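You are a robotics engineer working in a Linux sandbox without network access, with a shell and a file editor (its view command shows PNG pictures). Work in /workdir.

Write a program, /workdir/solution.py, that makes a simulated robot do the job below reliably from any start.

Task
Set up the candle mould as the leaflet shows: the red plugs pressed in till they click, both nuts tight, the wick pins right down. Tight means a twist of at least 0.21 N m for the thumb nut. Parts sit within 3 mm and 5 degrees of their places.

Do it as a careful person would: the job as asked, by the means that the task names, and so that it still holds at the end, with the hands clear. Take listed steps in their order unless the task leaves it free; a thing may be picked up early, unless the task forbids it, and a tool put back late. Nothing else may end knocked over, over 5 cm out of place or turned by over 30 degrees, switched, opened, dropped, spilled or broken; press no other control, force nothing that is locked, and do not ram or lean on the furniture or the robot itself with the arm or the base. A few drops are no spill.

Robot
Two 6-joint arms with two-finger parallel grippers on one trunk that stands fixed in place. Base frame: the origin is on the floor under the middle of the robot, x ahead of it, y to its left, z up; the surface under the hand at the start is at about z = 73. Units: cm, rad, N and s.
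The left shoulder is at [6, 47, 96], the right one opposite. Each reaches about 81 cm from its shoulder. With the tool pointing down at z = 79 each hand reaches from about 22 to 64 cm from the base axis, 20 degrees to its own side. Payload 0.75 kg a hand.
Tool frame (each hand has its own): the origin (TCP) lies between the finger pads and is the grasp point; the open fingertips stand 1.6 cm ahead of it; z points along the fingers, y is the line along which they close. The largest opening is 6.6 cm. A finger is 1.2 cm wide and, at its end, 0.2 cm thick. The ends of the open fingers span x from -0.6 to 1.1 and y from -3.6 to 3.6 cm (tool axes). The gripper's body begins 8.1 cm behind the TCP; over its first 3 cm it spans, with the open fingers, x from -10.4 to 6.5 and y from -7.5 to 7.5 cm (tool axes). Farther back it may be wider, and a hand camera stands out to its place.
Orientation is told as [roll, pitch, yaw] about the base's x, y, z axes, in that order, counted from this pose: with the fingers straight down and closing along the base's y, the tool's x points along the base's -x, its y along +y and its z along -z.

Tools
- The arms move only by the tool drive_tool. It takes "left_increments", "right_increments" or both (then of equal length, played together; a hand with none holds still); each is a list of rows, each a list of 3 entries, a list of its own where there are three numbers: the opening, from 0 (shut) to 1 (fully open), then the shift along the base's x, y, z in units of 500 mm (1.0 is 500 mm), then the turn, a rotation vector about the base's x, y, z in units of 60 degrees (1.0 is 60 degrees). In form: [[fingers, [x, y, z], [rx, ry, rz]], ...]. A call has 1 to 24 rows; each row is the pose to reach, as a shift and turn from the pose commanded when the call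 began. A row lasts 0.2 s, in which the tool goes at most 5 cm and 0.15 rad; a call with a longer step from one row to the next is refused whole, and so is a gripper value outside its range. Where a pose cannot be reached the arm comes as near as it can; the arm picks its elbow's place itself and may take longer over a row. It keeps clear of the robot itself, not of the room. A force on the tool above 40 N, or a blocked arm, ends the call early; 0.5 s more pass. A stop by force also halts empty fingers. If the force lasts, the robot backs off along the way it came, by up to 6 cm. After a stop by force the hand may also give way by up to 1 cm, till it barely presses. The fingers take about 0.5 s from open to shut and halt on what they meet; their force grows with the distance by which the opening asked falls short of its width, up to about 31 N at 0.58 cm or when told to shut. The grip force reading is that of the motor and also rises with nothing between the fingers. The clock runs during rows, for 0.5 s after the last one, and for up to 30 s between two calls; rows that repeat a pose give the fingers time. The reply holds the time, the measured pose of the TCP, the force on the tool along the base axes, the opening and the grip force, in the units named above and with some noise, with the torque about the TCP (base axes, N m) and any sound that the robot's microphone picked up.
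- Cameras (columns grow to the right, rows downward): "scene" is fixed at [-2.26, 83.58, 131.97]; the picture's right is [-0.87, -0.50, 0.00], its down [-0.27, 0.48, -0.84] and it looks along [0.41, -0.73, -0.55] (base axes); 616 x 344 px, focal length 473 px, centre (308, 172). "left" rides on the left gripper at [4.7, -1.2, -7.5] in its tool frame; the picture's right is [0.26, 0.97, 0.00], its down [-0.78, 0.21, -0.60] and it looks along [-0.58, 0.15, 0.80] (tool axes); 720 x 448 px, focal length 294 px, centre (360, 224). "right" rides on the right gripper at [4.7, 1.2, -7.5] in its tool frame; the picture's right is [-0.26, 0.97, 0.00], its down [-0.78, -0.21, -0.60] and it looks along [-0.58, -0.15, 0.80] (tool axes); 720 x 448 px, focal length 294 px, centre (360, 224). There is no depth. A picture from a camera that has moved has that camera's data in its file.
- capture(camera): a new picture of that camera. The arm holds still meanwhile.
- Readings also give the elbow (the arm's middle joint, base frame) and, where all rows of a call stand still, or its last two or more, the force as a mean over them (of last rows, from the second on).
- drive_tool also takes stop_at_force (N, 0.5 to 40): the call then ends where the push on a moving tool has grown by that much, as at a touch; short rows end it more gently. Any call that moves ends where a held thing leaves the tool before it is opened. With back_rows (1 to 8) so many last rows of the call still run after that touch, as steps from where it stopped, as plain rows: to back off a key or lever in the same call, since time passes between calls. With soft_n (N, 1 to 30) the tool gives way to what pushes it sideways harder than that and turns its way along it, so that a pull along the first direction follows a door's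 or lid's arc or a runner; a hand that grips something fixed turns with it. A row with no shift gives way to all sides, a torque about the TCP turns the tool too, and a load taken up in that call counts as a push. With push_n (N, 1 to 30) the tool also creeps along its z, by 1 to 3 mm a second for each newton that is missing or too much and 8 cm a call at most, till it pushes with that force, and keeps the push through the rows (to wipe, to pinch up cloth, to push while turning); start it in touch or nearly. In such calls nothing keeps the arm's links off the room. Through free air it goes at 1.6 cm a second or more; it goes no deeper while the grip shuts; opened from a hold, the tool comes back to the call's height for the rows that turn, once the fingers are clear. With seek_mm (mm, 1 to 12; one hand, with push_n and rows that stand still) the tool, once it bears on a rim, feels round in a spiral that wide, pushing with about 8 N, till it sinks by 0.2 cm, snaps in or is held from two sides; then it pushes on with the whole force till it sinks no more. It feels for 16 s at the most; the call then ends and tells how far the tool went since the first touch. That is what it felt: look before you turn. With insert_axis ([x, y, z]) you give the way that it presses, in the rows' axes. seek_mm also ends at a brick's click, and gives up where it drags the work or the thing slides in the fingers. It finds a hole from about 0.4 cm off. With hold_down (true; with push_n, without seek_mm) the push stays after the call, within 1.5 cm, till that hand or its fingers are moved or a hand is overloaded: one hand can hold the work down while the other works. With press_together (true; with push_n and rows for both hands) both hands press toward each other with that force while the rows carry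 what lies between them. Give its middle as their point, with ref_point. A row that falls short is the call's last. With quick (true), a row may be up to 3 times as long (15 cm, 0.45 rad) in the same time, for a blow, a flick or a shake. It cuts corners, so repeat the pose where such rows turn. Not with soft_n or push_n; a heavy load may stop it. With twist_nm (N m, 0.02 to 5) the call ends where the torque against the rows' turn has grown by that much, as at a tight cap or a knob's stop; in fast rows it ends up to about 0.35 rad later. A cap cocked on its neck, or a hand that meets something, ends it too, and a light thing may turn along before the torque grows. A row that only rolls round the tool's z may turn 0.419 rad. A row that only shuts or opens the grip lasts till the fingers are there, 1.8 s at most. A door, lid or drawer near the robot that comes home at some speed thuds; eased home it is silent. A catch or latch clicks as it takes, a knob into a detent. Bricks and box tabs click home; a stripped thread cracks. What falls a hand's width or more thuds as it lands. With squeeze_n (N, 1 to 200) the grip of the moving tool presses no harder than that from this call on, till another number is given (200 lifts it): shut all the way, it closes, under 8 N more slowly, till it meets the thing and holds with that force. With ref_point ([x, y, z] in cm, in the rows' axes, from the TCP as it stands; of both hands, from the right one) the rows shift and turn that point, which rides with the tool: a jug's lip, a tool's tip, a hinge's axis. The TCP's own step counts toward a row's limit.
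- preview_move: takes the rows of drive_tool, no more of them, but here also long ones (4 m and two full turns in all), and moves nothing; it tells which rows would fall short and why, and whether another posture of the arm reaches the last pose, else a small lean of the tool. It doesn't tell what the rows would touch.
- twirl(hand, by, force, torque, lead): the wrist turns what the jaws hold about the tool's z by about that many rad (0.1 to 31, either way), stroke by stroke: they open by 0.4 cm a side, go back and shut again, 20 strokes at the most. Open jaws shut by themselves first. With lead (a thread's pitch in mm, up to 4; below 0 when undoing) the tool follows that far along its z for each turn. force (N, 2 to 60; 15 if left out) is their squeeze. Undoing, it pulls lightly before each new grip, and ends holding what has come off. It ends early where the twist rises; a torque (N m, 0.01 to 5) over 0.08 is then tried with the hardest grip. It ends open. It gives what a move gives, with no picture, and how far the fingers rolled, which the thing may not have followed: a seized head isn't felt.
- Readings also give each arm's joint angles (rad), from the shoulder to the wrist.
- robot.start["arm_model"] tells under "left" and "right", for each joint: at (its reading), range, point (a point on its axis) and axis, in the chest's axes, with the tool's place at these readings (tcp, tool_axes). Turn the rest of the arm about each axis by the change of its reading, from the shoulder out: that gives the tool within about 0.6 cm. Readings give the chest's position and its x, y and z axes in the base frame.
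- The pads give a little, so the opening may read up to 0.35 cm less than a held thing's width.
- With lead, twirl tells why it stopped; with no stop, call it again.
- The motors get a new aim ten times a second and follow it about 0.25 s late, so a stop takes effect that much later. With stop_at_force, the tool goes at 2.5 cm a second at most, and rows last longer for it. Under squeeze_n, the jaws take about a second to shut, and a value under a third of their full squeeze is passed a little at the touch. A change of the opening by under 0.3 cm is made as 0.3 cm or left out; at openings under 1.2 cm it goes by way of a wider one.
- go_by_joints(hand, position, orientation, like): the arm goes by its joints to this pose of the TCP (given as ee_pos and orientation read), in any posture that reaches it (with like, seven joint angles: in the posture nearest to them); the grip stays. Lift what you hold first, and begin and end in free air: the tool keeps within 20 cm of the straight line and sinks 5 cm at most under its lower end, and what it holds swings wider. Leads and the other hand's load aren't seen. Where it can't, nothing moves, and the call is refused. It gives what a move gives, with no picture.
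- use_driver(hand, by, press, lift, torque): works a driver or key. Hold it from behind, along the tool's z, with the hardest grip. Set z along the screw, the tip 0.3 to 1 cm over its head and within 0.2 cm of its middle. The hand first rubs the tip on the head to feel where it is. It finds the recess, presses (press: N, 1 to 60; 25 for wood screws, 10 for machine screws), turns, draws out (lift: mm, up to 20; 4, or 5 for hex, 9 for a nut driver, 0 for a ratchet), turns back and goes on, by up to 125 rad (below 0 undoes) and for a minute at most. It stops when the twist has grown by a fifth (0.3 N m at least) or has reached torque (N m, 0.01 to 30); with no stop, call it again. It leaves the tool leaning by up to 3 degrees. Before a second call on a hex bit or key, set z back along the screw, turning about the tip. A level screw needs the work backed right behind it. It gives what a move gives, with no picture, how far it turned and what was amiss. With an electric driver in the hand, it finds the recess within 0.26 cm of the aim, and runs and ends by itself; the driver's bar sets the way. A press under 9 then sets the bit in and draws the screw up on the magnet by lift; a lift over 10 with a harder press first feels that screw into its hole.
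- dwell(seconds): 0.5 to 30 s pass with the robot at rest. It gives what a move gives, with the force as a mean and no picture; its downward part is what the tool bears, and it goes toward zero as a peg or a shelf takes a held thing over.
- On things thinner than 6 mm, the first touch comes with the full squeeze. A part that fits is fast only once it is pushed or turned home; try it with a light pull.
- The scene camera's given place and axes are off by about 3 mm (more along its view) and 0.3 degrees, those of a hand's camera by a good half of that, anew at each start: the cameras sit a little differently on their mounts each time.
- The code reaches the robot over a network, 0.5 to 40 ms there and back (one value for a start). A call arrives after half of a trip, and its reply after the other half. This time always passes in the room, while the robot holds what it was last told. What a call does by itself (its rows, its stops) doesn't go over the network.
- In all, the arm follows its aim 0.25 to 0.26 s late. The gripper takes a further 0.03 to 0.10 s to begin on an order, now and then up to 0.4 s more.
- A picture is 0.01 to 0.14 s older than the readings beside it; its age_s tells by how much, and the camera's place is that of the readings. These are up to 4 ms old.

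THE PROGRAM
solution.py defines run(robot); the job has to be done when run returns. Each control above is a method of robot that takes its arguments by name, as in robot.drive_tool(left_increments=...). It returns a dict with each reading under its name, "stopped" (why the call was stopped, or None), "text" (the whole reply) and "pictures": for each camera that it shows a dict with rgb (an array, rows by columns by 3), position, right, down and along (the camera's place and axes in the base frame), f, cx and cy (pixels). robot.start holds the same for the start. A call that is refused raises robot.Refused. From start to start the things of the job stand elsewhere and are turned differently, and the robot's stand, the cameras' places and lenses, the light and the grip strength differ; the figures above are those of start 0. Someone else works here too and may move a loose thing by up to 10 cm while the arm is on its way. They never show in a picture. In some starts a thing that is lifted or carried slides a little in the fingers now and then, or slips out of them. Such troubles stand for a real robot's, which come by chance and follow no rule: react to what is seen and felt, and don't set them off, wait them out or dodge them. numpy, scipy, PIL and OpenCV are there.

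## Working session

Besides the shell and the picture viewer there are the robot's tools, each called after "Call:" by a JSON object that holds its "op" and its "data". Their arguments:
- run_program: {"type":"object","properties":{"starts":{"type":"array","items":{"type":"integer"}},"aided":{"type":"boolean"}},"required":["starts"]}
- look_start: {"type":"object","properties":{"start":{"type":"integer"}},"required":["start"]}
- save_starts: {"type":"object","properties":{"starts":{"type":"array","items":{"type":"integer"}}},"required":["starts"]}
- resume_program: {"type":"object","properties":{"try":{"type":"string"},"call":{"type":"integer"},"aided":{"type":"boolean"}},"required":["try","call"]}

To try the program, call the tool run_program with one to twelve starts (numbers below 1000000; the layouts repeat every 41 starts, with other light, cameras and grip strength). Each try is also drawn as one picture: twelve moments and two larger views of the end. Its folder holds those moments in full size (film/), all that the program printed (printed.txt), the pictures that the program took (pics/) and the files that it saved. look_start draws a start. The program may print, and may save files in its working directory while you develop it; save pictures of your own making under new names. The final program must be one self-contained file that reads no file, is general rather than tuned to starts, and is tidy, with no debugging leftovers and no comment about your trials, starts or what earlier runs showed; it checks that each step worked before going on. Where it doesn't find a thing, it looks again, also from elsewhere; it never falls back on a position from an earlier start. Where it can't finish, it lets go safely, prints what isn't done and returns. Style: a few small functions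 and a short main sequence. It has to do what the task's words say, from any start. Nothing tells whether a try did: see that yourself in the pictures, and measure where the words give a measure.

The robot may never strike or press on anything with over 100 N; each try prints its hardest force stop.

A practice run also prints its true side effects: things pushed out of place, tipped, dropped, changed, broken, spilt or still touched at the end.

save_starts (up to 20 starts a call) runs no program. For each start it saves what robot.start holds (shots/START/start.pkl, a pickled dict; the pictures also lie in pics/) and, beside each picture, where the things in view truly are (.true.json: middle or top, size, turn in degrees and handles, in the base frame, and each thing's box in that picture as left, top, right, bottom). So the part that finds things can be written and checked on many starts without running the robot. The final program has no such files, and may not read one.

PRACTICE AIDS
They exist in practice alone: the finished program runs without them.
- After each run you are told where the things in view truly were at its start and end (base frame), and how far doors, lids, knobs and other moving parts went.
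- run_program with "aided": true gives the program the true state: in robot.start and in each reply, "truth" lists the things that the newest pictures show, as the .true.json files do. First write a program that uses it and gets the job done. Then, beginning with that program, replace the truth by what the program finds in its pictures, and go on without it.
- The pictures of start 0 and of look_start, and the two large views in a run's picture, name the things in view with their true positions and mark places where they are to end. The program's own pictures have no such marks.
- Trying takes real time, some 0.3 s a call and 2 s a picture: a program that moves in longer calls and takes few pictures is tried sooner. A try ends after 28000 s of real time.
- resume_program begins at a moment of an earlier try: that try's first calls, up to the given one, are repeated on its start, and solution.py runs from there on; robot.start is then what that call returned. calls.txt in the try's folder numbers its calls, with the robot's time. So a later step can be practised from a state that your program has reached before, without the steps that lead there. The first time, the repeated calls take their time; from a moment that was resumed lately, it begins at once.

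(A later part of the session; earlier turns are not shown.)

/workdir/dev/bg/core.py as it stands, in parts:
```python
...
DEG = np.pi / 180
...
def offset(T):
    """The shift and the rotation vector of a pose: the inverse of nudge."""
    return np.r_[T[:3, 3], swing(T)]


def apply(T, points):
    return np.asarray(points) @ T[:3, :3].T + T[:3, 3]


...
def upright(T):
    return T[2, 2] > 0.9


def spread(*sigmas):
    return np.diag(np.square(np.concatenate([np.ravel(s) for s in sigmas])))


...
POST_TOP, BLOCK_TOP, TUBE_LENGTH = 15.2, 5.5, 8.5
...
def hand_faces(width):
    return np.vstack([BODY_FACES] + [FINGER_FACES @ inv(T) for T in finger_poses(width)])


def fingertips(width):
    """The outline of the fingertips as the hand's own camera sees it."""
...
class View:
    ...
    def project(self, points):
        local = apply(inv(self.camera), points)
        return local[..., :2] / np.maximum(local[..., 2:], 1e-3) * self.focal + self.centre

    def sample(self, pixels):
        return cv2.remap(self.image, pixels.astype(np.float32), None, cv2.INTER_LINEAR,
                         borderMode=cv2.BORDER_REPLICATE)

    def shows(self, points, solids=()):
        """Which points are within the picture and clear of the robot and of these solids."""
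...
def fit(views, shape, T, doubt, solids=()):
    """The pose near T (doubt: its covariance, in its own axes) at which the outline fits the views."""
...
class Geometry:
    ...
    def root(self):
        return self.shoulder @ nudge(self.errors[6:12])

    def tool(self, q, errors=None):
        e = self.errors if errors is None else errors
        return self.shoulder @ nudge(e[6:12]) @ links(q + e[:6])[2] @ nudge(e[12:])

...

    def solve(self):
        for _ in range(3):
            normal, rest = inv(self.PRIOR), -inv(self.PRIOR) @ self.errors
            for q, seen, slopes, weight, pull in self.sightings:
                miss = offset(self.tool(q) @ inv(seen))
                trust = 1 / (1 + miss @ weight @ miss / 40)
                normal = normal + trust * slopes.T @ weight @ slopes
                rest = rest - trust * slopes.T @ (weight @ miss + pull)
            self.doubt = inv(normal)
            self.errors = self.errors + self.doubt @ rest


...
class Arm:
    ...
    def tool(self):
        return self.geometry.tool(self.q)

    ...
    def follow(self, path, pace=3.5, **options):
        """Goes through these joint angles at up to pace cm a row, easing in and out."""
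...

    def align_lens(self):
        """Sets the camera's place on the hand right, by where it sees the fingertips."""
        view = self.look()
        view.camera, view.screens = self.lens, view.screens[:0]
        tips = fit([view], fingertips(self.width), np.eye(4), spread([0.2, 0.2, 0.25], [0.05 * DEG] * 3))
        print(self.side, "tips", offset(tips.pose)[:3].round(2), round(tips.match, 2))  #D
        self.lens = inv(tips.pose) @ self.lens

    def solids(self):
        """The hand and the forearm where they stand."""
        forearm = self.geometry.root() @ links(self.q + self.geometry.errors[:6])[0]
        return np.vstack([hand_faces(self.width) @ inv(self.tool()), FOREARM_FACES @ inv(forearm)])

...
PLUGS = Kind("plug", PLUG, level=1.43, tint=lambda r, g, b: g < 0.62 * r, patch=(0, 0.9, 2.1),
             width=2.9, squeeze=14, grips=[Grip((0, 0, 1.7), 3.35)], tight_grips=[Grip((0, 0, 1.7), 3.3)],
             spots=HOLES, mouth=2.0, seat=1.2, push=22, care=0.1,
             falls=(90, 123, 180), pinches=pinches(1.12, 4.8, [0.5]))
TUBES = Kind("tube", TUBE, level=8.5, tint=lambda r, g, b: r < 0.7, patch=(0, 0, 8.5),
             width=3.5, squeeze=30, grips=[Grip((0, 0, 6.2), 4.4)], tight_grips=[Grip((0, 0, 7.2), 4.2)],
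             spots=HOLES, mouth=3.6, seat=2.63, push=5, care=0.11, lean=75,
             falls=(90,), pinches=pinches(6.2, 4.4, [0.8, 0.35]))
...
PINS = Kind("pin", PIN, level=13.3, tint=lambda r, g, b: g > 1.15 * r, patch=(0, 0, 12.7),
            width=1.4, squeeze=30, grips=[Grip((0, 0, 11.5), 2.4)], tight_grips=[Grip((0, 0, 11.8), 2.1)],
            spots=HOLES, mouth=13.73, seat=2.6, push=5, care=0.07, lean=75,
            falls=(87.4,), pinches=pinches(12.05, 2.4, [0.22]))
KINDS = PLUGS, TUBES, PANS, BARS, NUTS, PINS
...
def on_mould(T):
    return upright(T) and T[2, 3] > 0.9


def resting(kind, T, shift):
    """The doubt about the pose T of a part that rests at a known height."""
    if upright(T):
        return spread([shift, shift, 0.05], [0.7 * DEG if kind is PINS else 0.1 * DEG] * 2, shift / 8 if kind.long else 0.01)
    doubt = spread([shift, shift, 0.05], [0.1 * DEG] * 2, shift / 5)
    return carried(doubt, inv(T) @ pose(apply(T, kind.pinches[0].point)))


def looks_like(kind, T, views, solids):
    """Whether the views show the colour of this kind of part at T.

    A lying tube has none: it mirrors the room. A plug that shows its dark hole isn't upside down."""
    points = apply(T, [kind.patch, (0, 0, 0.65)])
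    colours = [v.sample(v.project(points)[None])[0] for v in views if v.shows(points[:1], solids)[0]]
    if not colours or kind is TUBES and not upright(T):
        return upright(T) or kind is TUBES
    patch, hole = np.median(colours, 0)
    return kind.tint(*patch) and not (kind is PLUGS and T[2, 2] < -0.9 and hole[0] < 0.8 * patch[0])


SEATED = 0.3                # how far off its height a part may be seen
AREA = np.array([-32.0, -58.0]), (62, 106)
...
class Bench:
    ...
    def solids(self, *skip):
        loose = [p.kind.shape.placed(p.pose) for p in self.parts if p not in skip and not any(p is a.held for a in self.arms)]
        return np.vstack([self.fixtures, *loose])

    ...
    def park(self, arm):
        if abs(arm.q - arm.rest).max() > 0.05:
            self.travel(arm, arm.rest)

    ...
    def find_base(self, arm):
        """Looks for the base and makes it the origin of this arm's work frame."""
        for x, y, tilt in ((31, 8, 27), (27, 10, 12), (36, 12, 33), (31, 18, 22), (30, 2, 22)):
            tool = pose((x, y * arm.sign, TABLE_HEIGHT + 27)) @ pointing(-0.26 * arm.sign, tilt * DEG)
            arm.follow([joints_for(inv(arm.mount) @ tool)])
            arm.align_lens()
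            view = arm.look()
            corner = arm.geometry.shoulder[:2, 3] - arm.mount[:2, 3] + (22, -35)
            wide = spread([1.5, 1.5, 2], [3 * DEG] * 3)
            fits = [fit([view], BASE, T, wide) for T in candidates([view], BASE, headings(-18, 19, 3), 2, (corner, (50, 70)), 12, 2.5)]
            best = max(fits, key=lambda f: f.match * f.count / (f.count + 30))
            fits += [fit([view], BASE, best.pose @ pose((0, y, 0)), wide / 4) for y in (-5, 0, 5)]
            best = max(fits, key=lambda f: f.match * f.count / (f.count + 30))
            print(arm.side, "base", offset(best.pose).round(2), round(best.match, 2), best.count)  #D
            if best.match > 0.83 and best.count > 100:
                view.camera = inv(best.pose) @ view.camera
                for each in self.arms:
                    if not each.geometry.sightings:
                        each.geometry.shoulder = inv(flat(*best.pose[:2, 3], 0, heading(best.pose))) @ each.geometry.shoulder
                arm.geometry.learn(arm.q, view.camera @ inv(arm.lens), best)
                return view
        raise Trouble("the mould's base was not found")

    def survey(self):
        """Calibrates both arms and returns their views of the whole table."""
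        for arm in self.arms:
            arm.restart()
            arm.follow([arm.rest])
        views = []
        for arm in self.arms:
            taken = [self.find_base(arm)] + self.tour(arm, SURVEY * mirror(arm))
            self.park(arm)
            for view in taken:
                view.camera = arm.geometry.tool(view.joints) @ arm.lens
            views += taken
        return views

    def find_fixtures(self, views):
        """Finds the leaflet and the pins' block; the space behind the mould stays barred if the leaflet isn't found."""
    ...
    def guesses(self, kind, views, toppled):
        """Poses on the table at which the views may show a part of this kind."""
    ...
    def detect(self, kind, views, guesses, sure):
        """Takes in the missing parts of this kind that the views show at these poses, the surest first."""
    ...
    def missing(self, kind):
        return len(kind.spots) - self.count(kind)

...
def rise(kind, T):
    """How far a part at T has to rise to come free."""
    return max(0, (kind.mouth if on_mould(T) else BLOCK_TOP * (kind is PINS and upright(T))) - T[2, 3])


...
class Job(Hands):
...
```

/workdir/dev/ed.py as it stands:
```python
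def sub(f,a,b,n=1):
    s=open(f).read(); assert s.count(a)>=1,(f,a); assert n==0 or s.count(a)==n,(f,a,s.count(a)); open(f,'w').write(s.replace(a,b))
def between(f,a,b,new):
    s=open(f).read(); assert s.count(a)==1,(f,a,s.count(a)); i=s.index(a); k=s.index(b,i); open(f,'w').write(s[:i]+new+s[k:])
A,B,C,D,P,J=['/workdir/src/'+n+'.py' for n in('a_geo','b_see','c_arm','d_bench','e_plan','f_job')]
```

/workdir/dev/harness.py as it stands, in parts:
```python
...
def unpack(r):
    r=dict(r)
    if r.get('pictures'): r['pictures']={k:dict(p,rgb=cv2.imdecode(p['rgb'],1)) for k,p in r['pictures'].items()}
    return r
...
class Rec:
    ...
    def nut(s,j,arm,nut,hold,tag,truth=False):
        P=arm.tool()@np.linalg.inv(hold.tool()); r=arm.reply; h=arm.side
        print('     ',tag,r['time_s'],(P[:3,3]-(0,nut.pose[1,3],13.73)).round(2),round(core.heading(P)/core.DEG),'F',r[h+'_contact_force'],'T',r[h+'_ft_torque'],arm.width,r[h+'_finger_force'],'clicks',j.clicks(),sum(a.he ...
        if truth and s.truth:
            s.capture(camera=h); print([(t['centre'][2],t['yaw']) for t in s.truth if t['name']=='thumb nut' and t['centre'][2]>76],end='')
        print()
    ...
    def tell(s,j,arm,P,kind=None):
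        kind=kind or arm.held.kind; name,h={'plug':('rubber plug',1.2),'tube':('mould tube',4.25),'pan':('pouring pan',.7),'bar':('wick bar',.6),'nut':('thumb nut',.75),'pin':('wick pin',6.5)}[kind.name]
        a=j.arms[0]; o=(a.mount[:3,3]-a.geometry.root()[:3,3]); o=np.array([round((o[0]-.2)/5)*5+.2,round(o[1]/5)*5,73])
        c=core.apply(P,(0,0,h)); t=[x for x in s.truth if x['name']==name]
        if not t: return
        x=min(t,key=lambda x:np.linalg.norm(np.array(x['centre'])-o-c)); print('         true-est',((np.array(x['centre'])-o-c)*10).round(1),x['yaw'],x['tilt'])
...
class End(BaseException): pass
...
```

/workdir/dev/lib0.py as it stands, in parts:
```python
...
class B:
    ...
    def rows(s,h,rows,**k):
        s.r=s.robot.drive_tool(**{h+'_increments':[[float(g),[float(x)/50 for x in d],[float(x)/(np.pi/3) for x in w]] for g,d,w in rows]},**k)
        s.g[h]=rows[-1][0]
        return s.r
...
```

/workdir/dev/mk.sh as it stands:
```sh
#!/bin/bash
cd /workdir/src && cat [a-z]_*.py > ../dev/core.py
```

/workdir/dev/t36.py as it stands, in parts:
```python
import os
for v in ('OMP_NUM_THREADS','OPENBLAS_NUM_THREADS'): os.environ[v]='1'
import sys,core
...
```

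```bash
cd /workdir; sed -n 50,72p runs/029_start28/log.txt | cut -c1-220; grep -H "  found " runs/02[4-9]_*/log.txt | grep -v "on mould" | python3 -c "
import sys,re
for l in sys.stdin:
    m=re.findall(r'\[([^\]]*)\]',l)
    if len(m)<2: continue
    z=[float(x) for x in m[1].split()]
    if z[2]<0.9: print(l.strip()[5:])
"; grep -n -A12 "pick pin" runs/027_start16/log.txt | cut -c1-200 | head -60
```

```text
      down [ 0.04 -0.07  1.39] [ 0.1 -0.  -0.2] [-1.2, 2.1, 0.8] 2.8 1
      22 [ 0.02 -0.02  1.02] [-0.   0.3 -0.1] [-2.1, 2.2, 22.6] 2.81 2
    check plug [-0.4 -0.3  0.7] [-0.1  0.1 -0. ] 0.8 0.86 50 error 0.07         true-est [0. 0. 0.] -67.0 0
  pick plug [-4.8 28.8 -0. ] left tilt 20 0 hd -25 to [0.  2.5 1.2] hd -9 cost 1.1 t 277.9 call 117
    located [ 0.03 -0.    0.04] 0.89 70 others []
       settle [1.0]
    width 2.45 12.3 off [0.15 0.03 0.13]
    in hand [0.1 0.3 1.3] [ 0.2  0.3 -0. ] [0.9, 0.9] 48 base [(0.8, 63)] [ 0.1 -0.1 -0. ] 
         true-est [ 0.3  0.6 -1. ] 153.0 0
       settle [2.7, 2.5, 1.5, 1.5, 1.2]
      probe [ 0.02 -0.01  1.39] [ 0.   0.  -0.2] [-3.4, 2.5, 2.7] 2.76 2
      down [0.02 0.03 1.42] [ 0.1  0.  -0. ] [-3.8, 4.3, -0.3] 2.77 2
      22 [0.02 0.03 1.19] [ 0.   0.  -0.1] [-0.5, 1.3, 22.5] 2.78 3
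    check plug [-0.4 -0.3  0.4] [ 0.   0.3 -0. ] 0.92 0.94 51 error 0.06         true-est [0. 0. 0.] 154.0 0
  pick plug [-19.7  18.4   0. ] right tilt 35 0 hd 82 to [0.  7.5 1.2] hd 51 cost 1.0 t 174.0 call 139
    located [-0.07 -0.07 -0.03] 0.94 66 others [('nut', 26, 0.54, 36)]
       settle [0.4]
    width 2.46 10.9 off [0.13 0.03 0.24]
    in hand [-0.  -0.1  0.7] [ 0.1 -0.9 -0. ] [0.9, 0.9] 50 base [(0.71, 37)] [-0.1  0.1  0.1] 
         true-est [ 1.5  1.3 -1.7] -18.0 0
       settle [0.5]
      probe [0.25 0.25 2.02] [-0.2 -0.9  0.1] [-4.1, -5.5, 4.4] 2.78 3
    in hand [-2.7  0.2 -0.2] [ 0.9  9.  -0. ] [0.6, 0.79] 50 base [(0.67, 36)] [-0.1 -0.1  0. ] 
027_start0/log.txt:  found plug [ 7.71 16.35  2.34] [-0. -0. -1.] 0.96 84
027_start0/log.txt:  found plug [-19.96  21.41   2.32] [ 0. -0. -1.] 0.96 156
027_start0/log.txt:  found plug [-14.67  19.35   2.38] [-0.  0. -1.] 0.94 135
027_start0/log.txt:  found pin [  1.03 -21.97   0.2 ] [-0.92  0.4   0.05] 0.84 93
027_start0/log.txt:  found pin [  4.98 -19.11   0.2 ] [0.49 0.87 0.05] 0.91 115
027_start0/log.txt:  found plug [-11.7   -0.05   2.35] [ 0. -0. -1.] 0.85 167
027_start0/log.txt:  found plug [-11.7   -0.07   2.35] [ 0. -0. -1.] 0.86 157
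027_start0/log.txt:  found plug [-11.7   -0.07   2.34] [ 0. -0. -1.] 0.9 157
027_start0/log.txt:  found plug [-11.7   -0.08   2.35] [ 0. -0. -1.] 0.87 157
027_start1/log.txt:  found plug [-2.02 27.98  2.32] [ 0. -0. -1.] 0.96 156
027_start1/log.txt:  found plug [-14.11  26.76   2.33] [-0.  0. -1.] 0.95 77
027_start1/log.txt:  found plug [-18.43  21.06   2.31] [ 0. -0. -1.] 0.99 161
027_start1/log.txt:  found tube [ -5.53 -28.37   1.76] [-0.82  0.58  0.  ] 0.74 143
027_start1/log.txt:  found pin [  5.85 -13.01   0.2 ] [0.38 0.92 0.05] 0.97 127
027_start1/log.txt:  found pin [ 6.24 -7.87  0.2 ] [-0.21  0.98  0.05] 0.71 79
027_start1/log.txt:  found plug [-9.99 18.19  2.4 ] [ 0. -0. -1.] 0.87 147
027_start1/log.txt:  found plug [-17.75  24.41   2.39] [ 0. -0. -1.] 0.93 159
027_start1/log.txt:  found plug [-4.87 23.68  2.37] [-0. -0. -1.] 0.91 158
027_start1/log.txt:  found plug [-3.83 19.8   2.37] [-0.  0. -1.] 0.93 138
027_start10/log.txt:  found plug [-6.81 27.13  2.34] [-0. -0. -1.] 0.93 155
027_start10/log.txt:  found plug [-20.23  28.47   2.33] [ 0. -0. -1.] 0.93 105
027_start10/log.txt:  found pin [ 8.95 13.6   0.18] [-0.25 -0.97  0.05] 0.69 182
027_start10/log.txt:  found pin [ 13.97 -17.48   0.2 ] [-0.44  0.89  0.05] 0.85 89
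027_start12/log.txt:  found plug [-3.1  20.84  2.3 ] [ 0. -0. -1.] 0.94 156
027_start12/log.txt:  found plug [-12.39  24.38   2.36] [-0. -0. -1.] 0.89 133
027_start12/log.txt:  found plug [-17.55  29.74   2.31] [ 0. -0. -1.] 0.97 168
027_start12/log.txt:  found pin [  7.02 -15.67   0.23] [0.3  0.95 0.05] 0.88 109
027_start12/log.txt:  found pin [12.03  0.93  0.21] [ 0.03 -1.    0.05] 0.8 103
027_start12/log.txt:  found pin [13.13 -2.35  0.2 ] [ 0.08 -1.    0.05] 0.76 108
027_start12/log.txt:  found pin [ 13.69 -28.01   0.19] [-0.06  1.    0.05] 0.87 100
027_start12/log.txt:  found plug [-20.97   7.12   2.37] [ 0. -0. -1.] 0.73 154
027_start12/log.txt:  found plug [-23.08   3.91   2.41] [ 0. -0. -1.] 0.73 153
027_start14/log.txt:  found plug [-13.58  22.63   2.3 ] [ 0. -0. -1.] 0.9 157
027_start14/log.txt:  found plug [-8.81 12.87  2.33] [-0.  0. -1.] 0.89 114
027_start14/log.txt:  found plug [-13.82  29.33   2.35] [-0. -0. -1.] 0.94 170
027_start14/log.txt:  found tube [ 22.42 -41.74   1.74] [-0.26 -0.96  0.  ] 0.84 148
027_start14/log.txt:  found pin [ 10.46 -24.31   0.19] [0.04 1.   0.05] 0.72 82
027_start14/log.txt:  found plug [-17.9    1.4    2.38] [ 0. -0. -1.] 0.9 156
027_start14/log.txt:  found plug [-17.43  -6.89   2.37] [ 0.  0. -1.] 0.91 156
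027_start14/log.txt:  found plug [-15.66  20.49   2.38] [-0. -0. -1.] 0.93 157
027_start16/log.txt:  found plug [-5.4  27.29  2.32] [ 0. -0. -1.] 0.97 161
027_start16/log.txt:  found plug [-14.44  27.79   2.31] [ 0. -0. -1.] 0.94 157
027_start16/log.txt:  found tube [-14.03 -36.8    1.75] [-0.99 -0.13  0.  ] 0.91 86
027_start16/log.txt:  found pin [-1.12 -3.24  0.24] [0.85 0.52 0.05] 0.71 91
027_start16/log.txt:  found pin [ -4.93 -20.18   0.19] [0.9  0.44 0.05] 0.84 114
027_start16/log.txt:  found plug [-18.08   4.64   2.36] [ 0. -0. -1.] 0.74 123
027_start16/log.txt:  found plug [-17.97  13.85   2.35] [ 0. -0. -1.] 0.81 155
027_start16/log.txt:  found plug [-14.85 -26.26   2.36] [-0. -0. -1.] 0.92 158
027_start16/log.txt:  found plug [ -9.8  -23.27   2.36] [ 0.  0. -1.] 0.83 126
027_start19/log.txt:  found plug [-13.78  19.     2.31] [-0. -0. -1.] 0.92 156
027_start19/log.txt:  found plug [-7.   25.03  2.3 ] [ 0. -0. -1.] 0.92 158
027_start19/log.txt:  found plug [-14.47  26.51   2.33] [ 0. -0. -1.] 0.93 158
027_start19/log.txt:  found nut [ 7.44 27.89  1.5 ] [ 0.  0. -1.] 0.85 167
027_start19/log.txt:  found tube [ -3.73 -34.32   1.77] [-0.84  0.54  0.  ] 0.73 120
027_start19/log.txt:  found pin [  7.24 -16.54   0.22] [0.31 0.95 0.05] 0.94 132
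027_start19/log.txt:  found pin [  3.42 -51.8    0.19] [0.12 0.99 0.05] 0.94 122
027_start19/log.txt:  found pin [11.34  6.95  0.17] [ 0.01 -1.    0.05] 0.77 99
027_start19/log.txt:  found plug [-17.09 -22.23   2.37] [-0. -0. -1.] 0.9 154
027_start2/log.txt:  found plug [-13.24  12.91   2.32] [ 0. -0. -1.] 0.95 169
027_start2/log.txt:  found plug [-9.63 27.26  2.32] [ 0. -0. -1.] 0.94 158
027_start2/log.txt:  found plug [-17.15  26.95   2.34] [ 0. -0. -1.] 0.96 156
027_start2/log.txt:  found tube [ -1.93 -37.34   1.72] [-1.    0.06  0.  ] 0.81 129
027_start2/log.txt:  found pin [  3.92 -12.49   0.21] [0.13 0.99 0.05] 0.73 114
027_start2/log.txt:  found pin [ 13.66 -25.44   0.21] [-0.13  0.99  0.05] 0.9 131
027_start2/log.txt:  found plug [-17.11  19.41   2.38] [ 0. -0. -1.] 0.92 159
027_start2/log.txt:  found plug [-5.87 -4.95  2.  ] [ 1.   -0.05  0.  ] 0.69 94
027_start2/log.txt:  found plug [-13.84  16.31   2.34] [ 0. -0. -1.] 0.97 169
027_start26/log.txt:  found plug [ 3.26 19.09  2.34] [ 0. -0. -1.] 0.98 146
027_start26/log.txt:  found nut [ 4.76 26.19  1.5 ] [ 0.  0. -1.] 0.86 167
027_start26/log.txt:  found tube [ 20.98 -36.29   1.77] [ 0.01 -1.    0.  ] 0.89 144
027_start26/log.txt:  found pin [  6.08 -11.66   0.21] [0.12 0.99 0.05] 0.91 128
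027_start26/log.txt:  found pin [  6.55 -11.9    0.2 ] [0.4  0.92 0.05] 0.91 134
027_start26/log.txt:  found pin [  7.34 -15.95   0.24] [0.26 0.96 0.05] 0.91 112
027_start26/log.txt:  found pin [ 4.61 -7.19  0.19] [0.28 0.96 0.05] 0.91 86
027_start26/log.txt:  found nut [-16.07 -53.38   1.48] [-0.  0. -1.] 0.72 78
027_start26/log.txt:  found tube [-12.97  12.7    1.74] [ 0.05 -1.    0.  ] 0.88 183
027_start6/log.txt:  found plug [-18.64  26.98   2.31] [-0.  0. -1.] 0.95 91
027_start6/log.txt:  found plug [-10.41  30.82   2.32] [ 0. -0. -1.] 0.94 156
027_start6/log.txt:  found tube [ -2.8  -31.75   1.77] [-0.96 -0.27  0.  ] 0.94 108
027_start6/log.txt:  found pin [  4.35 -15.53   0.2 ] [0.15 0.99 0.05] 0.87 121
027_start6/log.txt:  found pin [12.56  3.81  0.22] [-0.01 -1.    0.05] 0.71 77
027_start6/log.txt:  found pin [  9.05 -10.96   0.2 ] [0.11 0.99 0.05] 0.83 117
027_start6/log.txt:  found plug [-21.69  12.83   2.42] [-0.  0. -1.] 0.74 115
027_start6/log.txt:  found plug [-10.3   18.23   2.31] [ 0. -0. -1.] 0.96 158
027_start6/log.txt:  found tube [ -2.88 -32.16   1.77] [-0.96 -0.29 -0.  ] 0.79 288
027_start6/log.txt:  found plug [-21.64  12.93   2.37] [-0. -0. -1.] 0.92 152
027_start7/log.txt:  found plug [-17.41   9.19   2.32] [ 0. -0. -1.] 0.98 161
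027_start7/log.txt:  found plug [-14.21  28.55   2.32] [ 0. -0. -1.] 0.94 159
027_start7/log.txt:  found tube [ 13.18 -48.41   1.74] [-0.36 -0.93 -0.  ] 0.84 166
027_start7/log.txt:  found plug [-18.14   5.7    2.37] [ 0. -0. -1.] 0.96 157
027_start7/log.txt:  found plug [-12.3    5.35   2.37] [ 0. -0. -1.] 0.99 83
027_start7/log.txt:  found plug [ -9.21 -21.28   2.31] [-0.  0. -1.] 0.85 155
027_start7/log.txt:  found plug [ -9.19 -21.3    2.31] [-0.  0. -1.] 0.87 157
027_start9/log.txt:  found plug [-1.86 19.86  2.32] [ 0. -0. -1.] 0.95 138
027_start9/log.txt:  found plug [-17.96  20.12   2.33] [ 0. -0. -1.] 0.99 166
027_start9/log.txt:  found plug [-9.77 26.9   2.34] [-0.  0. -1.] 0.95 135
027_start9/log.txt:  found tube [  6.62 -40.23   1.71] [0.93 0.38 0.  ] 0.89 187
027_start9/log.txt:  found pin [ 6.   -8.1   0.22] [-0.09  1.    0.05] 0.89 122
027_start9/log.txt:  found pin [  5.04 -10.03   0.2 ] [-0.04  1.    0.05] 0.76 87
027_start9/log.txt:  found pin [  6.27 -17.4    0.2 ] [0.42 0.9  0.05] 0.92 126
027_start9/log.txt:  found pin [ 13.25 -27.09   0.18] [-0.11  0.99  0.05] 0.85 91
029_start16/log.txt:  found tube [12.96 29.05  1.73] [-1.   -0.01 -0.  ] 0.79 95
60:  pick pin [  8.  -19.4   0.6] right tilt 10 0 hd 13 to [ 0.  -2.5  2.6] hd 34 cost 0.2 t 348.6 call 166
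61-    located [ 0.04 -0.08 -0.01] 0.89 27 others []
62-       settle [0.2]
63-    width 1.24 33.0 off [ 0.02 -0.01  0.05]
64-DROP pin row 7
65-    in hand [ 2.3  0.1 -0.2] [ 0.2 -0.6  0. ] [0.82, 0.82] 68 base [(0.94, 95), (0.88, 68)] [-0.   0.1  0. ] 
66-         true-est [ 0.4 -0.1 -0.7] -69.0 1
67-       settle [0.7, 1.5, 0.6]
68-      probe [ 0.06  0.02 12.95] [ 0.1 -0.1 -0. ] [2.1, 1.8, 0.7] 1.24 0
69-      down [-0.04  0.03  2.65] [0.1 0.1 0.1] [0.2, -0.2, 1.1] 1.24 0
70-      5 [-0.47 -0.27  1.6 ] [0.1 0.9 0.1] [0.1, -0.1, 0.8] 1.24 0
71:  pick pin [  8.  -22.8   0.5] right tilt 28 0 hd -14 to [0.  7.5 2.6] hd 42 cost 0.4 t 389.9 call 186
72-    located [ 0.06 -0.04 -0.01] 0.96 27 others []
73-       settle [1.1]
74-    width 1.24 33.2 off [0.1  0.08 0.3 ]
75-DROP pin row 5
76-    STOP ["right joints allow a turn about the tool's z of: [2.967, -2.967]"]
77-  trouble dropped on purpose [ 1.69  3.7  27.74]
78-  found pin [-1.12 -3.24  0.24] [0.85 0.52 0.05] 0.71 91
79:  pick pin [  8.  -26.2   0.5] right tilt 0 0 hd 18 to [ 0.  -7.5  2.6] hd 29 cost 0.3 t 420.5 call 205
80-    located [ 0.05 -0.1  -0.  ] 0.96 23 others []
81-       settle [1.0]
82-    width 1.24 33.2 off [0.07 0.05 0.04]
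83-DROP pin row 2
84-    STOP ["right joints allow a turn about the tool's z of: [2.967, -2.967]"]
85-  trouble dropped on purpose [ 1.33 -8.38 28.13]
86-  found pin [ -4.93 -20.18   0.19] [0.9  0.44 0.05] 0.84 114
87:  pick pin [  8.  -29.6   0.5] right tilt 20 0 hd 3 to [0.  2.5 2.6] hd 38 cost 0.1 t 453.0 call 223
88-    located [ 0.05 -0.06 -0.01] 0.89 27 others []
89-       settle [0.4]
90-    width 1.24 33.1 off [ 0.08 -0.03  0.16]
91-DROP pin row 2
92-    STOP ["right joints allow a turn about the tool's z of: [2.967, -2.967]"]
93-  trouble dropped on purpose [  6.07 -10.77  25.07]
94-NOT FOUND pin
95-== checkpoint dropped call 251 t 508.0 {'cpu': (0, 117), 'go_by_joints': (10, 12), 'drive_tool': (176, 657), 'capture': (65, 98)}
96-RIGHT plug -1.0 -> 0.0 135 0.5
97-  pick plug [-5.4 27.3  2.3] left tilt 135 0 hd -126 to [-15.9  15.1   2. ] hd -46 cost 1.8 t 508.0 call 251
98-    located [-0.    0.07  0.07] 0.86 49 others []
99-       settle [2.6, 0.5]
```

```bash
cd /workdir/dev; cat > e30.py <<'E'
from ed import *
# --- lens alignment over all survey views
between(C,'    def align_lens(self):','    def solids(self):','''    def align_lens(self, views):
        """Sets the camera's place on the hand right, by where these views of its own show the open fingertips."""
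        for view in views:
            view.camera, view.screens = self.lens, view.screens[:0]
        doubt = spread([0.3, 0.2, 0.35], [0.05 * DEG] * 3)
        tips = max((fit(views, fingertips(self.width), np.eye(4), doubt) for _ in range(3)), key=lambda f: f.match)
        print(self.side, "tips", offset(tips.pose)[:3].round(2), round(tips.match, 2))  #D
        self.lens = inv(tips.pose) @ self.lens
        self.geometry.shift_tool(tips.pose)
        for view in views:
            view.camera, view.screens = self.geometry.tool(view.joints) @ self.lens, hand_faces(self.width) @ self.lens

''')
sub(C,'''    def solve(self):''','''    def shift_tool(self, T):
        """Takes in that the tool lies at T in the frame that was taken for it so far."""
        self.sightings = [(q, seen @ T, *rest) for q, seen, *rest in self.sightings]
        self.errors[12:] += offset(T)
        self.solve()

    def solve(self):''')
sub(D,'''            arm.align_lens()
''','')
sub(D,'''            self.park(arm)
            for view in taken:
                view.camera = arm.geometry.tool(view.joints) @ arm.lens
''','''            self.park(arm)
            arm.align_lens(taken)
''')
# --- colour from the nearest views
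between(D,'def looks_like(','SEATED =','''def closest(views, point):
    """Those of the views that were taken from about as near to a point as any."""
    ranges = [norm(view.camera[:3, 3] - point) for view in views]
    return [view for view, far in zip(views, ranges) if far < 1.5 * min(ranges)]


def looks_like(kind, T, views, solids):
    """Whether the views show the colour of this kind of part at T.

    A lying tube has none: it mirrors the room. A plug that shows its dark hole isn't upside down."""
    points = apply(T, [kind.patch, (0, 0, 0.65)])
    views = closest([view for view in views if view.shows(points[:1], solids)[0]], points[0])
    if not views or kind is TUBES and not upright(T):
        return upright(T) or kind is TUBES
    patch, hole = np.median([view.sample(view.project(points)[None])[0] for view in views], 0)
    return kind.tint(*patch) and not (kind is PLUGS and T[2, 2] < -0.9 and hole[0] < 0.8 * patch[0])


''')
sub(P,'''    return max(0, (kind.mouth if on_mould(T) else BLOCK_TOP * (kind is PINS and upright(T))) - T[2, 3])
''','''    if on_mould(T):
        return max(0, kind.mouth - T[2, 3])
    return BLOCK_TOP - T[2, 3] if kind is PINS and upright(T) else 0
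''')
E
python e30.py && bash mk.sh && cat >> harness.py <<'E'
class Loose(Replay):
    """replays the pictures in order, whatever moves are asked for"""
    def __getattr__(s,name):
        def call(**k):
            L=s.L; c=s.k+1
            while c<len(L) and L[c][0]!='capture': c+=1
            if c>=len(L): raise End('end')
            if name=='capture':
                while L[c+1][0]=='capture' and L[c+1][1]==L[c][1]: c+=1
                assert L[c][1]['camera']==k['camera'],(c,k); s.k=s.n=c; r=unpack(L[c][2]); s.truth=r.get('truth') or s.truth; return r
            side=k.get('hand') or [x for x in k if x.endswith('increments')][0][:-11]
            if L[c][1]['camera']!=side or name=='go_by_joints':
                c=[i for i in range(s.k+1,c) if side+'_ee_pos' in L[i][2] and (L[i][1].get('hand')==side or side+'_increments' in L[i][1])] or [i for i in range(s.k+1) if side+'_ee_pos' in L[i][2]]
                return dict(L[c[0 if name=='go_by_joints' else -1]][2],stopped=None)
            while side+'_increments' not in L[c][1]: c-=1
            return dict(L[c][2],stopped=None)
        return call
E
cat > t37.py <<'E'
import os
for v in ('OMP_NUM_THREADS','OPENBLAS_NUM_THREADS'): os.environ[v]='1'
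import sys,core,io,contextlib,pickle
from harness import *
from core import *
cv2.setNumThreads(1)
NM={'plug':'rubber plug','tube':'mould tube','pan':'pouring pan','bar':'wick bar','nut':'thumb nut','pin':'wick pin'}
for run in sys.argv[1:]:
    r=Loose(run); j=Job(r); j.travel=lambda arm,q: arm.follow([q]); buf=io.StringIO()
    try:
        with contextlib.redirect_stdout(buf): views=j.survey(); j.find_fixtures(views)
    except (Exception,End) as e: print(run,'FAIL',repr(e)); continue
    print(run,len(views),' '.join(l[l.index('['):] for l in buf.getvalue().split('\n') if 'tips' in l))
    a=j.arms[0]; o=(a.mount[:3,3]-a.geometry.root()[:3,3]); o=np.array([round((o[0]-.2)/5)*5+.2,round(o[1]/5)*5,73])
    tr=[t for n in range(r.k+1) for t in r.L[n][2].get('truth',[])]
    for kind in KINDS:
        C=np.array([t['centre'] for t in tr if t['name']==NM[kind.name]])-o; S=[j.solids()]; rows=[]
        for T in j.guesses(kind,views,False):
            true=norm(C[:,:2]-T[:2,3],axis=1).min()<1.2; ok=looks_like(kind,T,views,S)
            if not (ok or true): continue
            f=fit(views,kind.shape,T,resting(kind,T,0.2),S)
            near=[v for v in views if norm(v.camera[:3,3]-T[:3,3])<56]
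            g=fit(near,kind.shape,T,resting(kind,T,0.2),S) if near else f
            rows.append((true,ok,f.match,f.count,g.match,g.count))
        t=sorted([x for x in rows if x[0]],key=lambda x:-x[2])[:len(kind.spots)]; f=max([x for x in rows if not x[0] and x[3]>70],key=lambda x:x[2],default=(0,)*6); g=max([x for x in rows if not x[0] and x[5]>70],key=lambda x:x[4],default=(0,)*6)
        print('   %-4s n %d ok %d  all %.2f/%d near %.2f/%d | false all %.2f near %.2f'%(kind.name,len(t),sum(x[1] for x in t),min(x[2] for x in t),min(x[3] for x in t),min(x[4] for x in t),min(x[5] for x in t),f[2],g[4]),flush=True)
        with contextlib.redirect_stdout(buf): j.detect(kind,views,j.guesses(kind,views,False),0.55)
    print('   missing',[j.missing(k) for k in KINDS])
E
(python t37.py 029_start4 029_start16 029_start0 029_start14 029_start15 029_start20 > bg/a.txt 2>&1 &  python t37.py 029_start21 029_start28 029_start29 029_start47 029_start59 029_start74 > bg/b.txt 2>&1; wait); cat bg/a.txt bg/b.txt
```

```text
029_start4 24 [-0.41  0.11  0.43] 0.93 [-0.11 -0.04 -0.3 ] 0.94
   plug n 4 ok 4  all 0.77/258 near 0.81/189 | false all 0.00 near 0.00
   tube n 4 ok 4  all 0.71/394 near 0.73/246 | false all 0.31 near 0.31
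   pan  n 1 ok 1  all 0.89/849 near 0.89/849 | false all 0.69 near 0.69
   bar  n 1 ok 1  all 0.94/1866 near 0.94/1866 | false all 0.66 near 0.67
   nut  n 2 ok 2  all 0.89/720 near 0.89/615 | false all 0.46 near 0.45
   pin  n 4 ok 4  all 0.72/267 near 0.70/197 | false all 0.17 near 0.21
   missing [0, 0, 0, 0, 0, 0]
029_start16 24 [ 0.12  0.01 -0.26] 0.96 [0.07 0.2  0.34] 0.22
   plug n 4 ok 4  all 0.75/286 near 0.73/205 | false all 0.00 near 0.00
   tube n 4 ok 4  all 0.67/490 near 0.76/236 | false all 0.00 near 0.00
   pan  n 1 ok 1  all 0.86/732 near 0.84/649 | false all 0.67 near 0.64
   bar  n 1 ok 1  all 0.86/1665 near 0.86/1665 | false all 0.52 near 0.52
   nut  n 2 ok 2  all 0.84/843 near 0.85/671 | false all 0.48 near 0.47
   pin  n 4 ok 4  all 0.81/235 near 0.83/106 | false all 0.00 near 0.00
   missing [0, 0, 0, 0, 0, 0]
029_start0 24 [ 0.04  0.07 -0.07] 0.93 [-0.11 -0.03 -0.08] 0.96
   plug n 4 ok 4  all 0.85/403 near 0.85/265 | false all 0.00 near 0.00
   tube n 4 ok 4  all 0.80/498 near 0.81/301 | false all 0.32 near 0.53
   pan  n 1 ok 1  all 0.91/841 near 0.91/841 | false all 0.73 near 0.72
   bar  n 1 ok 1  all 0.98/2025 near 0.98/2025 | false all 0.67 near 0.60
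   nut  n 2 ok 2  all 0.92/824 near 0.87/489 | false all 0.39 near 0.38
   pin  n 4 ok 4  all 0.81/260 near 0.82/190 | false all 0.22 near 0.27
   missing [0, 0, 0, 0, 0, 0]
029_start14 24 [-0.12  0.03  0.15] 0.97 [0.24 0.1  0.3 ] 0.23
   plug n 4 ok 4  all 0.82/399 near 0.83/280 | false all 0.00 near 0.00
   tube n 4 ok 4  all 0.77/413 near 0.78/315 | false all 0.00 near 0.00
   pan  n 1 ok 1  all 0.88/1076 near 0.89/1076 | false all 0.69 near 0.68
   bar  n 1 ok 1  all 0.91/1250 near 0.94/979 | false all 0.57 near 0.60
   nut  n 2 ok 2  all 0.89/476 near 0.90/387 | false all 0.42 near 0.41
   pin  n 4 ok 4  all 0.78/206 near 0.78/139 | false all 0.00 near 0.00
   missing [0, 0, 0, 0, 0, 0]
029_start15 24 [-0.01  0.09 -0.07] 0.94 [-0.28  0.13 -0.09] 0.96
   plug n 4 ok 4  all 0.81/439 near 0.83/302 | false all 0.00 near 0.00
   tube n 4 ok 4  all 0.73/423 near 0.75/281 | false all 0.34 near 0.54
   pan  n 1 ok 1  all 0.90/868 near 0.90/868 | false all 0.71 near 0.71
   bar  n 1 ok 1  all 0.95/1561 near 0.95/1561 | false all 0.70 near 0.70
   nut  n 2 ok 2  all 0.89/855 near 0.88/559 | false all 0.49 near 0.49
   pin  n 4 ok 4  all 0.80/266 near 0.80/195 | false all 0.00 near 0.00
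   missing [0, 0, 0, 0, 0, 0]
029_start20 24 [-0.15 -0.02 -0.05] 0.97 [0.07 0.19 0.1 ] 0.95
   plug n 4 ok 4  all 0.84/392 near 0.85/266 | false all 0.00 near 0.00
   tube n 4 ok 4  all 0.80/467 near 0.84/248 | false all 0.41 near 0.54
   pan  n 1 ok 1  all 0.89/1276 near 0.89/1276 | false all 0.67 near 0.68
   bar  n 1 ok 1  all 0.95/1631 near 0.95/1631 | false all 0.65 near 0.65
   nut  n 2 ok 2  all 0.93/648 near 0.93/481 | false all 0.37 near 0.37
   pin  n 4 ok 4  all 0.78/260 near 0.78/202 | false all 0.28 near 0.28
   missing [0, 0, 0, 0, 0, 0]
029_start21 24 [0.02 0.04 0.44] 0.94 [-0.12  0.14 -0.07] 0.96
   plug n 4 ok 4  all 0.81/483 near 0.80/347 | false all 0.00 near 0.00
   tube n 4 ok 4  all 0.72/277 near 0.72/146 | false all 0.27 near 0.29
   pan  n 1 ok 1  all 0.86/878 near 0.86/791 | false all 0.64 near 0.63
   bar  n 1 ok 1  all 0.90/1499 near 0.90/1493 | false all 0.68 near 0.68
   nut  n 2 ok 2  all 0.86/816 near 0.86/609 | false all 0.45 near 0.41
   pin  n 4 ok 4  all 0.77/281 near 0.75/212 | false all 0.18 near 0.19
   missing [0, 0, 0, 0, 0, 0]
029_start28 24 [-0.11 -0.03  0.08] 0.94 [0.15 0.07 0.22] 0.24
   plug n 4 ok 4  all 0.86/310 near 0.87/264 | false all 0.00 near 0.00
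   tube n 4 ok 4  all 0.74/596 near 0.72/363 | false all 0.60 near 0.59
   pan  n 1 ok 1  all 0.89/875 near 0.90/769 | false all 0.70 near 0.70
   bar  n 1 ok 1  all 0.96/1755 near 0.96/1755 | false all 0.70 near 0.70
   nut  n 2 ok 2  all 0.94/628 near 0.94/530 | false all 0.47 near 0.45
   pin  n 4 ok 4  all 0.82/249 near 0.82/171 | false all 0.00 near 0.00
   missing [0, 0, 0, 0, 0, 0]
029_start29 24 [-0.27 -0.06  0.07] 0.96 [-0.04 -0.05 -0.21] 0.95
   plug n 4 ok 4  all 0.81/411 near 0.80/320 | false all 0.00 near 0.00
   tube n 4 ok 4  all 0.76/717 near 0.79/522 | false all 0.35 near 0.49
   pan  n 1 ok 1  all 0.88/818 near 0.88/818 | false all 0.72 near 0.72
   bar  n 1 ok 1  all 0.96/1739 near 0.96/1739 | false all 0.59 near 0.59
   nut  n 2 ok 2  all 0.89/696 near 0.91/560 | false all 0.49 near 0.50
   pin  n 4 ok 4  all 0.78/279 near 0.77/208 | false all 0.22 near 0.22
   missing [0, 0, 0, 0, 0, 0]
029_start47 24 [-0.   -0.22 -0.07] 0.96 [-0.03 -0.36  0.5 ] 0.23
   plug n 4 ok 4  all 0.87/287 near 0.87/287 | false all 0.00 near 0.00
   tube n 4 ok 4  all 0.74/744 near 0.79/493 | false all 0.34 near 0.34
   pan  n 1 ok 1  all 0.93/738 near 0.93/738 | false all 0.77 near 0.76
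   bar  n 1 ok 1  all 0.96/939 near 0.96/939 | false all 0.61 near 0.71
   nut  n 2 ok 2  all 0.95/673 near 0.93/542 | false all 0.48 near 0.45
   pin  n 4 ok 4  all 0.82/223 near 0.85/152 | false all 0.00 near 0.00
   missing [0, 0, 0, 0, 0, 0]
029_start59 24 [-0.11  0.09 -0.12] 0.95 [ 0.14 -0.72 -0.51] 0.57
   plug n 4 ok 4  all 0.83/381 near 0.83/381 | false all 0.00 near 0.00
   tube n 4 ok 4  all 0.64/621 near 0.67/308 | false all 0.23 near 0.22
   pan  n 1 ok 1  all 0.90/788 near 0.90/788 | false all 0.73 near 0.73
   bar  n 1 ok 1  all 0.92/1491 near 0.93/1322 | false all 0.65 near 0.65
   nut  n 2 ok 2  all 0.89/529 near 0.91/456 | false all 0.44 near 0.43
   pin  n 4 ok 4  all 0.79/228 near 0.80/158 | false all 0.00 near 0.00
   missing [0, 0, 0, 0, 0, 0]
029_start74 24 [-0.05 -0.04 -0.03] 0.94 [0.45 0.3  0.36] 0.27
   plug n 4 ok 4  all 0.86/302 near 0.86/234 | false all 0.00 near 0.00
   tube n 4 ok 4  all 0.78/363 near 0.78/265 | false all 0.30 near 0.36
   pan  n 1 ok 1  all 0.92/752 near 0.92/752 | false all 0.70 near 0.70
   bar  n 1 ok 1  all 0.96/1827 near 0.96/1827 | false all 0.71 near 0.71
   nut  n 2 ok 2  all 0.94/602 near 0.93/530 | false all 0.47 near 0.47
   pin  n 4 ok 4  all 0.76/224 near 0.79/141 | false all 0.00 near 0.00
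   missing [0, 0, 0, 0, 0, 0]
```

```bash
cd /workdir/dev; cat > e31.py <<'E'
from ed import *
sub(D,'''            self.park(arm)
            arm.align_lens(taken)
''','''            arm.align_lens(taken)
            self.park(arm)
''')
E
python e31.py; bash mk.sh; sed -e 's/^    a=j.arms\[0\]; o=.*/    continue/' t37.py > t37b.py; (python t37b.py 029_start16 029_start14 029_start28 028_start13 028_start17 028_start4 > bg/a.txt 2>&1 &  python t37b.py 029_start47 029_start59 029_start74 028_start23 028_start32 028_start37 > bg/b.txt 2>&1; wait); cat bg/a.txt bg/b.txt; grep -h tips ../runs/029_start{16,14,28,47,59,74}/log.txt; ls ../runs/029_start59; grep -n "checkpoint\|pick pin\|check pin" ../runs/029_start59/log.txt | cut -c1-170
```

```text
029_start16 24 [ 0.12  0.01 -0.26] 0.96 [ 0.35  0.   -0.14] 0.98
029_start14 24 [-0.12  0.03  0.15] 0.97 [ 0.08 -0.01 -0.29] 0.96
029_start28 24 [-0.11 -0.03  0.08] 0.93 [-0.03 -0.1  -0.11] 0.98
028_start13 24 [-0.05  0.04  0.01] 0.95 [ 0.08 -0.19 -0.37] 0.96
028_start17 24 [ 0.04 -0.09 -0.14] 0.95 [ 0.16  0.4  -0.19] 0.96
028_start4 24 [-0.41  0.11  0.43] 0.93 [-0.11 -0.04 -0.3 ] 0.94
029_start47 24 [-0.   -0.22 -0.07] 0.96 [-0.03  0.09 -0.37] 0.96
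029_start59 24 [-0.11  0.09 -0.12] 0.95 [ 0.03  0.25 -0.25] 0.97
029_start74 24 [-0.05 -0.04 -0.03] 0.94 [ 0.39  0.23 -0.27] 0.97
028_start23 24 [0.09 0.01 0.03] 0.95 [ 0.01  0.04 -0.02] 0.97
028_start32 24 [-0.14  0.09  0.29] 0.96 [-0.65 -0.11  0.24] 0.96
028_start37 24 [ 0.16  0.05 -0.26] 0.94 [-0.28  0.11  0.1 ] 0.96
left tips [ 0.12  0.01 -0.26] 0.96
right tips [ 0.34  0.01 -0.13] 0.93
left tips [-0.12  0.03  0.15] 0.92
right tips [ 0.08 -0.   -0.28] 0.9
left tips [-0.11 -0.02  0.08] 0.86
right tips [-0.03 -0.1  -0.11] 0.98
left tips [-0.   -0.22 -0.06] 0.97
right tips [-0.03  0.09 -0.37] 0.98
left tips [-0.11  0.09 -0.13] 0.96
right tips [ 0.03  0.26 -0.25] 1.0
left tips [-0.05 -0.03 -0.03] 0.9
right tips [ 0.39  0.23 -0.26] 0.98
calls.pkl
calls.txt
film
film.png
log.txt
pics
printed.txt
solution.py
state_bar.pkl
state_down.pkl
state_explored.pkl
state_nut.pkl
state_pan.pkl
state_pin.pkl
state_plug.pkl
state_tight.pkl
state_tube.pkl
tick
22:== checkpoint explored call 56 t 93.3 {'cpu': (0, 33), 'go_by_joints': (2, 3), 'drive_tool': (28, 118), 'capture': (26, 50)}
114:== checkpoint plug call 215 t 448.8 {'cpu': (0, 526), 'go_by_joints': (3, 4), 'drive_tool': (159, 652), 'capture': (53, 88)}
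159:== checkpoint tube call 294 t 616.0 {'cpu': (0, 556), 'go_by_joints': (3, 4), 'drive_tool': (226, 900), 'capture': (65, 103)}
176:== checkpoint pan call 322 t 671.2 {'cpu': (0, 561), 'go_by_joints': (3, 4), 'drive_tool': (249, 993), 'capture': (70, 109)}
203:== checkpoint bar call 369 t 760.4 {'cpu': (0, 564), 'go_by_joints': (3, 4), 'drive_tool': (288, 1147), 'capture': (78, 120)}
234:== checkpoint nut call 427 t 870.4 {'cpu': (0, 571), 'go_by_joints': (3, 4), 'drive_tool': (337, 1322), 'capture': (87, 133)}
279:== checkpoint down call 631 t 1420.8 {'cpu': (0, 578), 'go_by_joints': (3, 4), 'drive_tool': (535, 2180), 'capture': (93, 141)}
340:== checkpoint tight call 734 t 1603.6 {'cpu': (0, 581), 'go_by_joints': (3, 4), 'drive_tool': (633, 2461), 'capture': (98, 146)}
341:  pick pin [  8.  -29.7   0.6] right tilt 66 0 hd 41 to [0.  7.5 2.6] hd 24 cost 1.7 t 1580.6 call 734
354:    check pin [ 0.4 -0.2  7.9] [-0.1  2.6 -0. ] 0.34 0.88 17 error 0.81         true-est [-4. -2.  8.] -112.0 8
355:    check pin [ 0.2 -0.   0. ] [-0.   1.2  0. ] 0.52 0.63 16 error 0.02         true-est [-4. -2.  8.] -112.0 8
356:  pick pin [  8.  -19.4   0.6] right tilt 42 0 hd -10 to [0.  2.5 2.6] hd 45 cost 1.3 t 1672.1 call 763
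366:    check pin [ 0.3 -0.1  0. ] [ 0.2  2.  -0. ] 0.88 1.0 8 error 0.03         true-est [ 0.  0. -0.] -35.0 0
367:  pick pin [  8.  -22.8   0.5] right tilt 35 0 hd -13 to [ 0.  -2.5  2.6] hd 42 cost 0.8 t 1722.6 call 787
377:    check pin [ 0.6 -0.   0. ] [ 0.   0.3 -0. ] 1.0 0.61 8 error 0.0         true-est [ 0.  0. -0.] -34.0 0
378:  pick pin [  8.  -26.3   0.6] right tilt 28 0 hd 20 to [ 0.  -7.5  2.6] hd 39 cost 0.8 t 1771.0 call 811
388:    check pin [ 0.5 -0.   0. ] [-0.   0.3 -0. ] 0.88 0.67 8 error 0.0         true-est [ 0.  0. -0.] -71.0 0
389:== checkpoint pin call 834 t 1816.8 {'cpu': (0, 590), 'go_by_joints': (3, 4), 'drive_tool': (716, 2774), 'capture': (115, 163)}
401:    check pin [ 0.1 -0.1  0. ] [ 0.   0.1 -0. ] 0.75 0.75 8 error 0.0         true-est [ 0.  0. -0.] -35.0 0
402:    check pin [ 0.1 -0.3  7.9] [ 0.9  1.9 -0. ] 0.46 0.65 17 error 0.81         true-est [-4. -2.  9.] -112.0 8
403:    check pin [0.2 0.  0. ] [-0.   0.1 -0. ] 1.0 1.0 8 error 0.0         true-est [ 0.  0. -0.] -71.0 0
404:    check pin [ 0.  -0.1  0. ] [0.1 0.  0. ] 1.0 1.0 1 error 0.0         true-est [ 0.  0. -0.] -34.0 0
```

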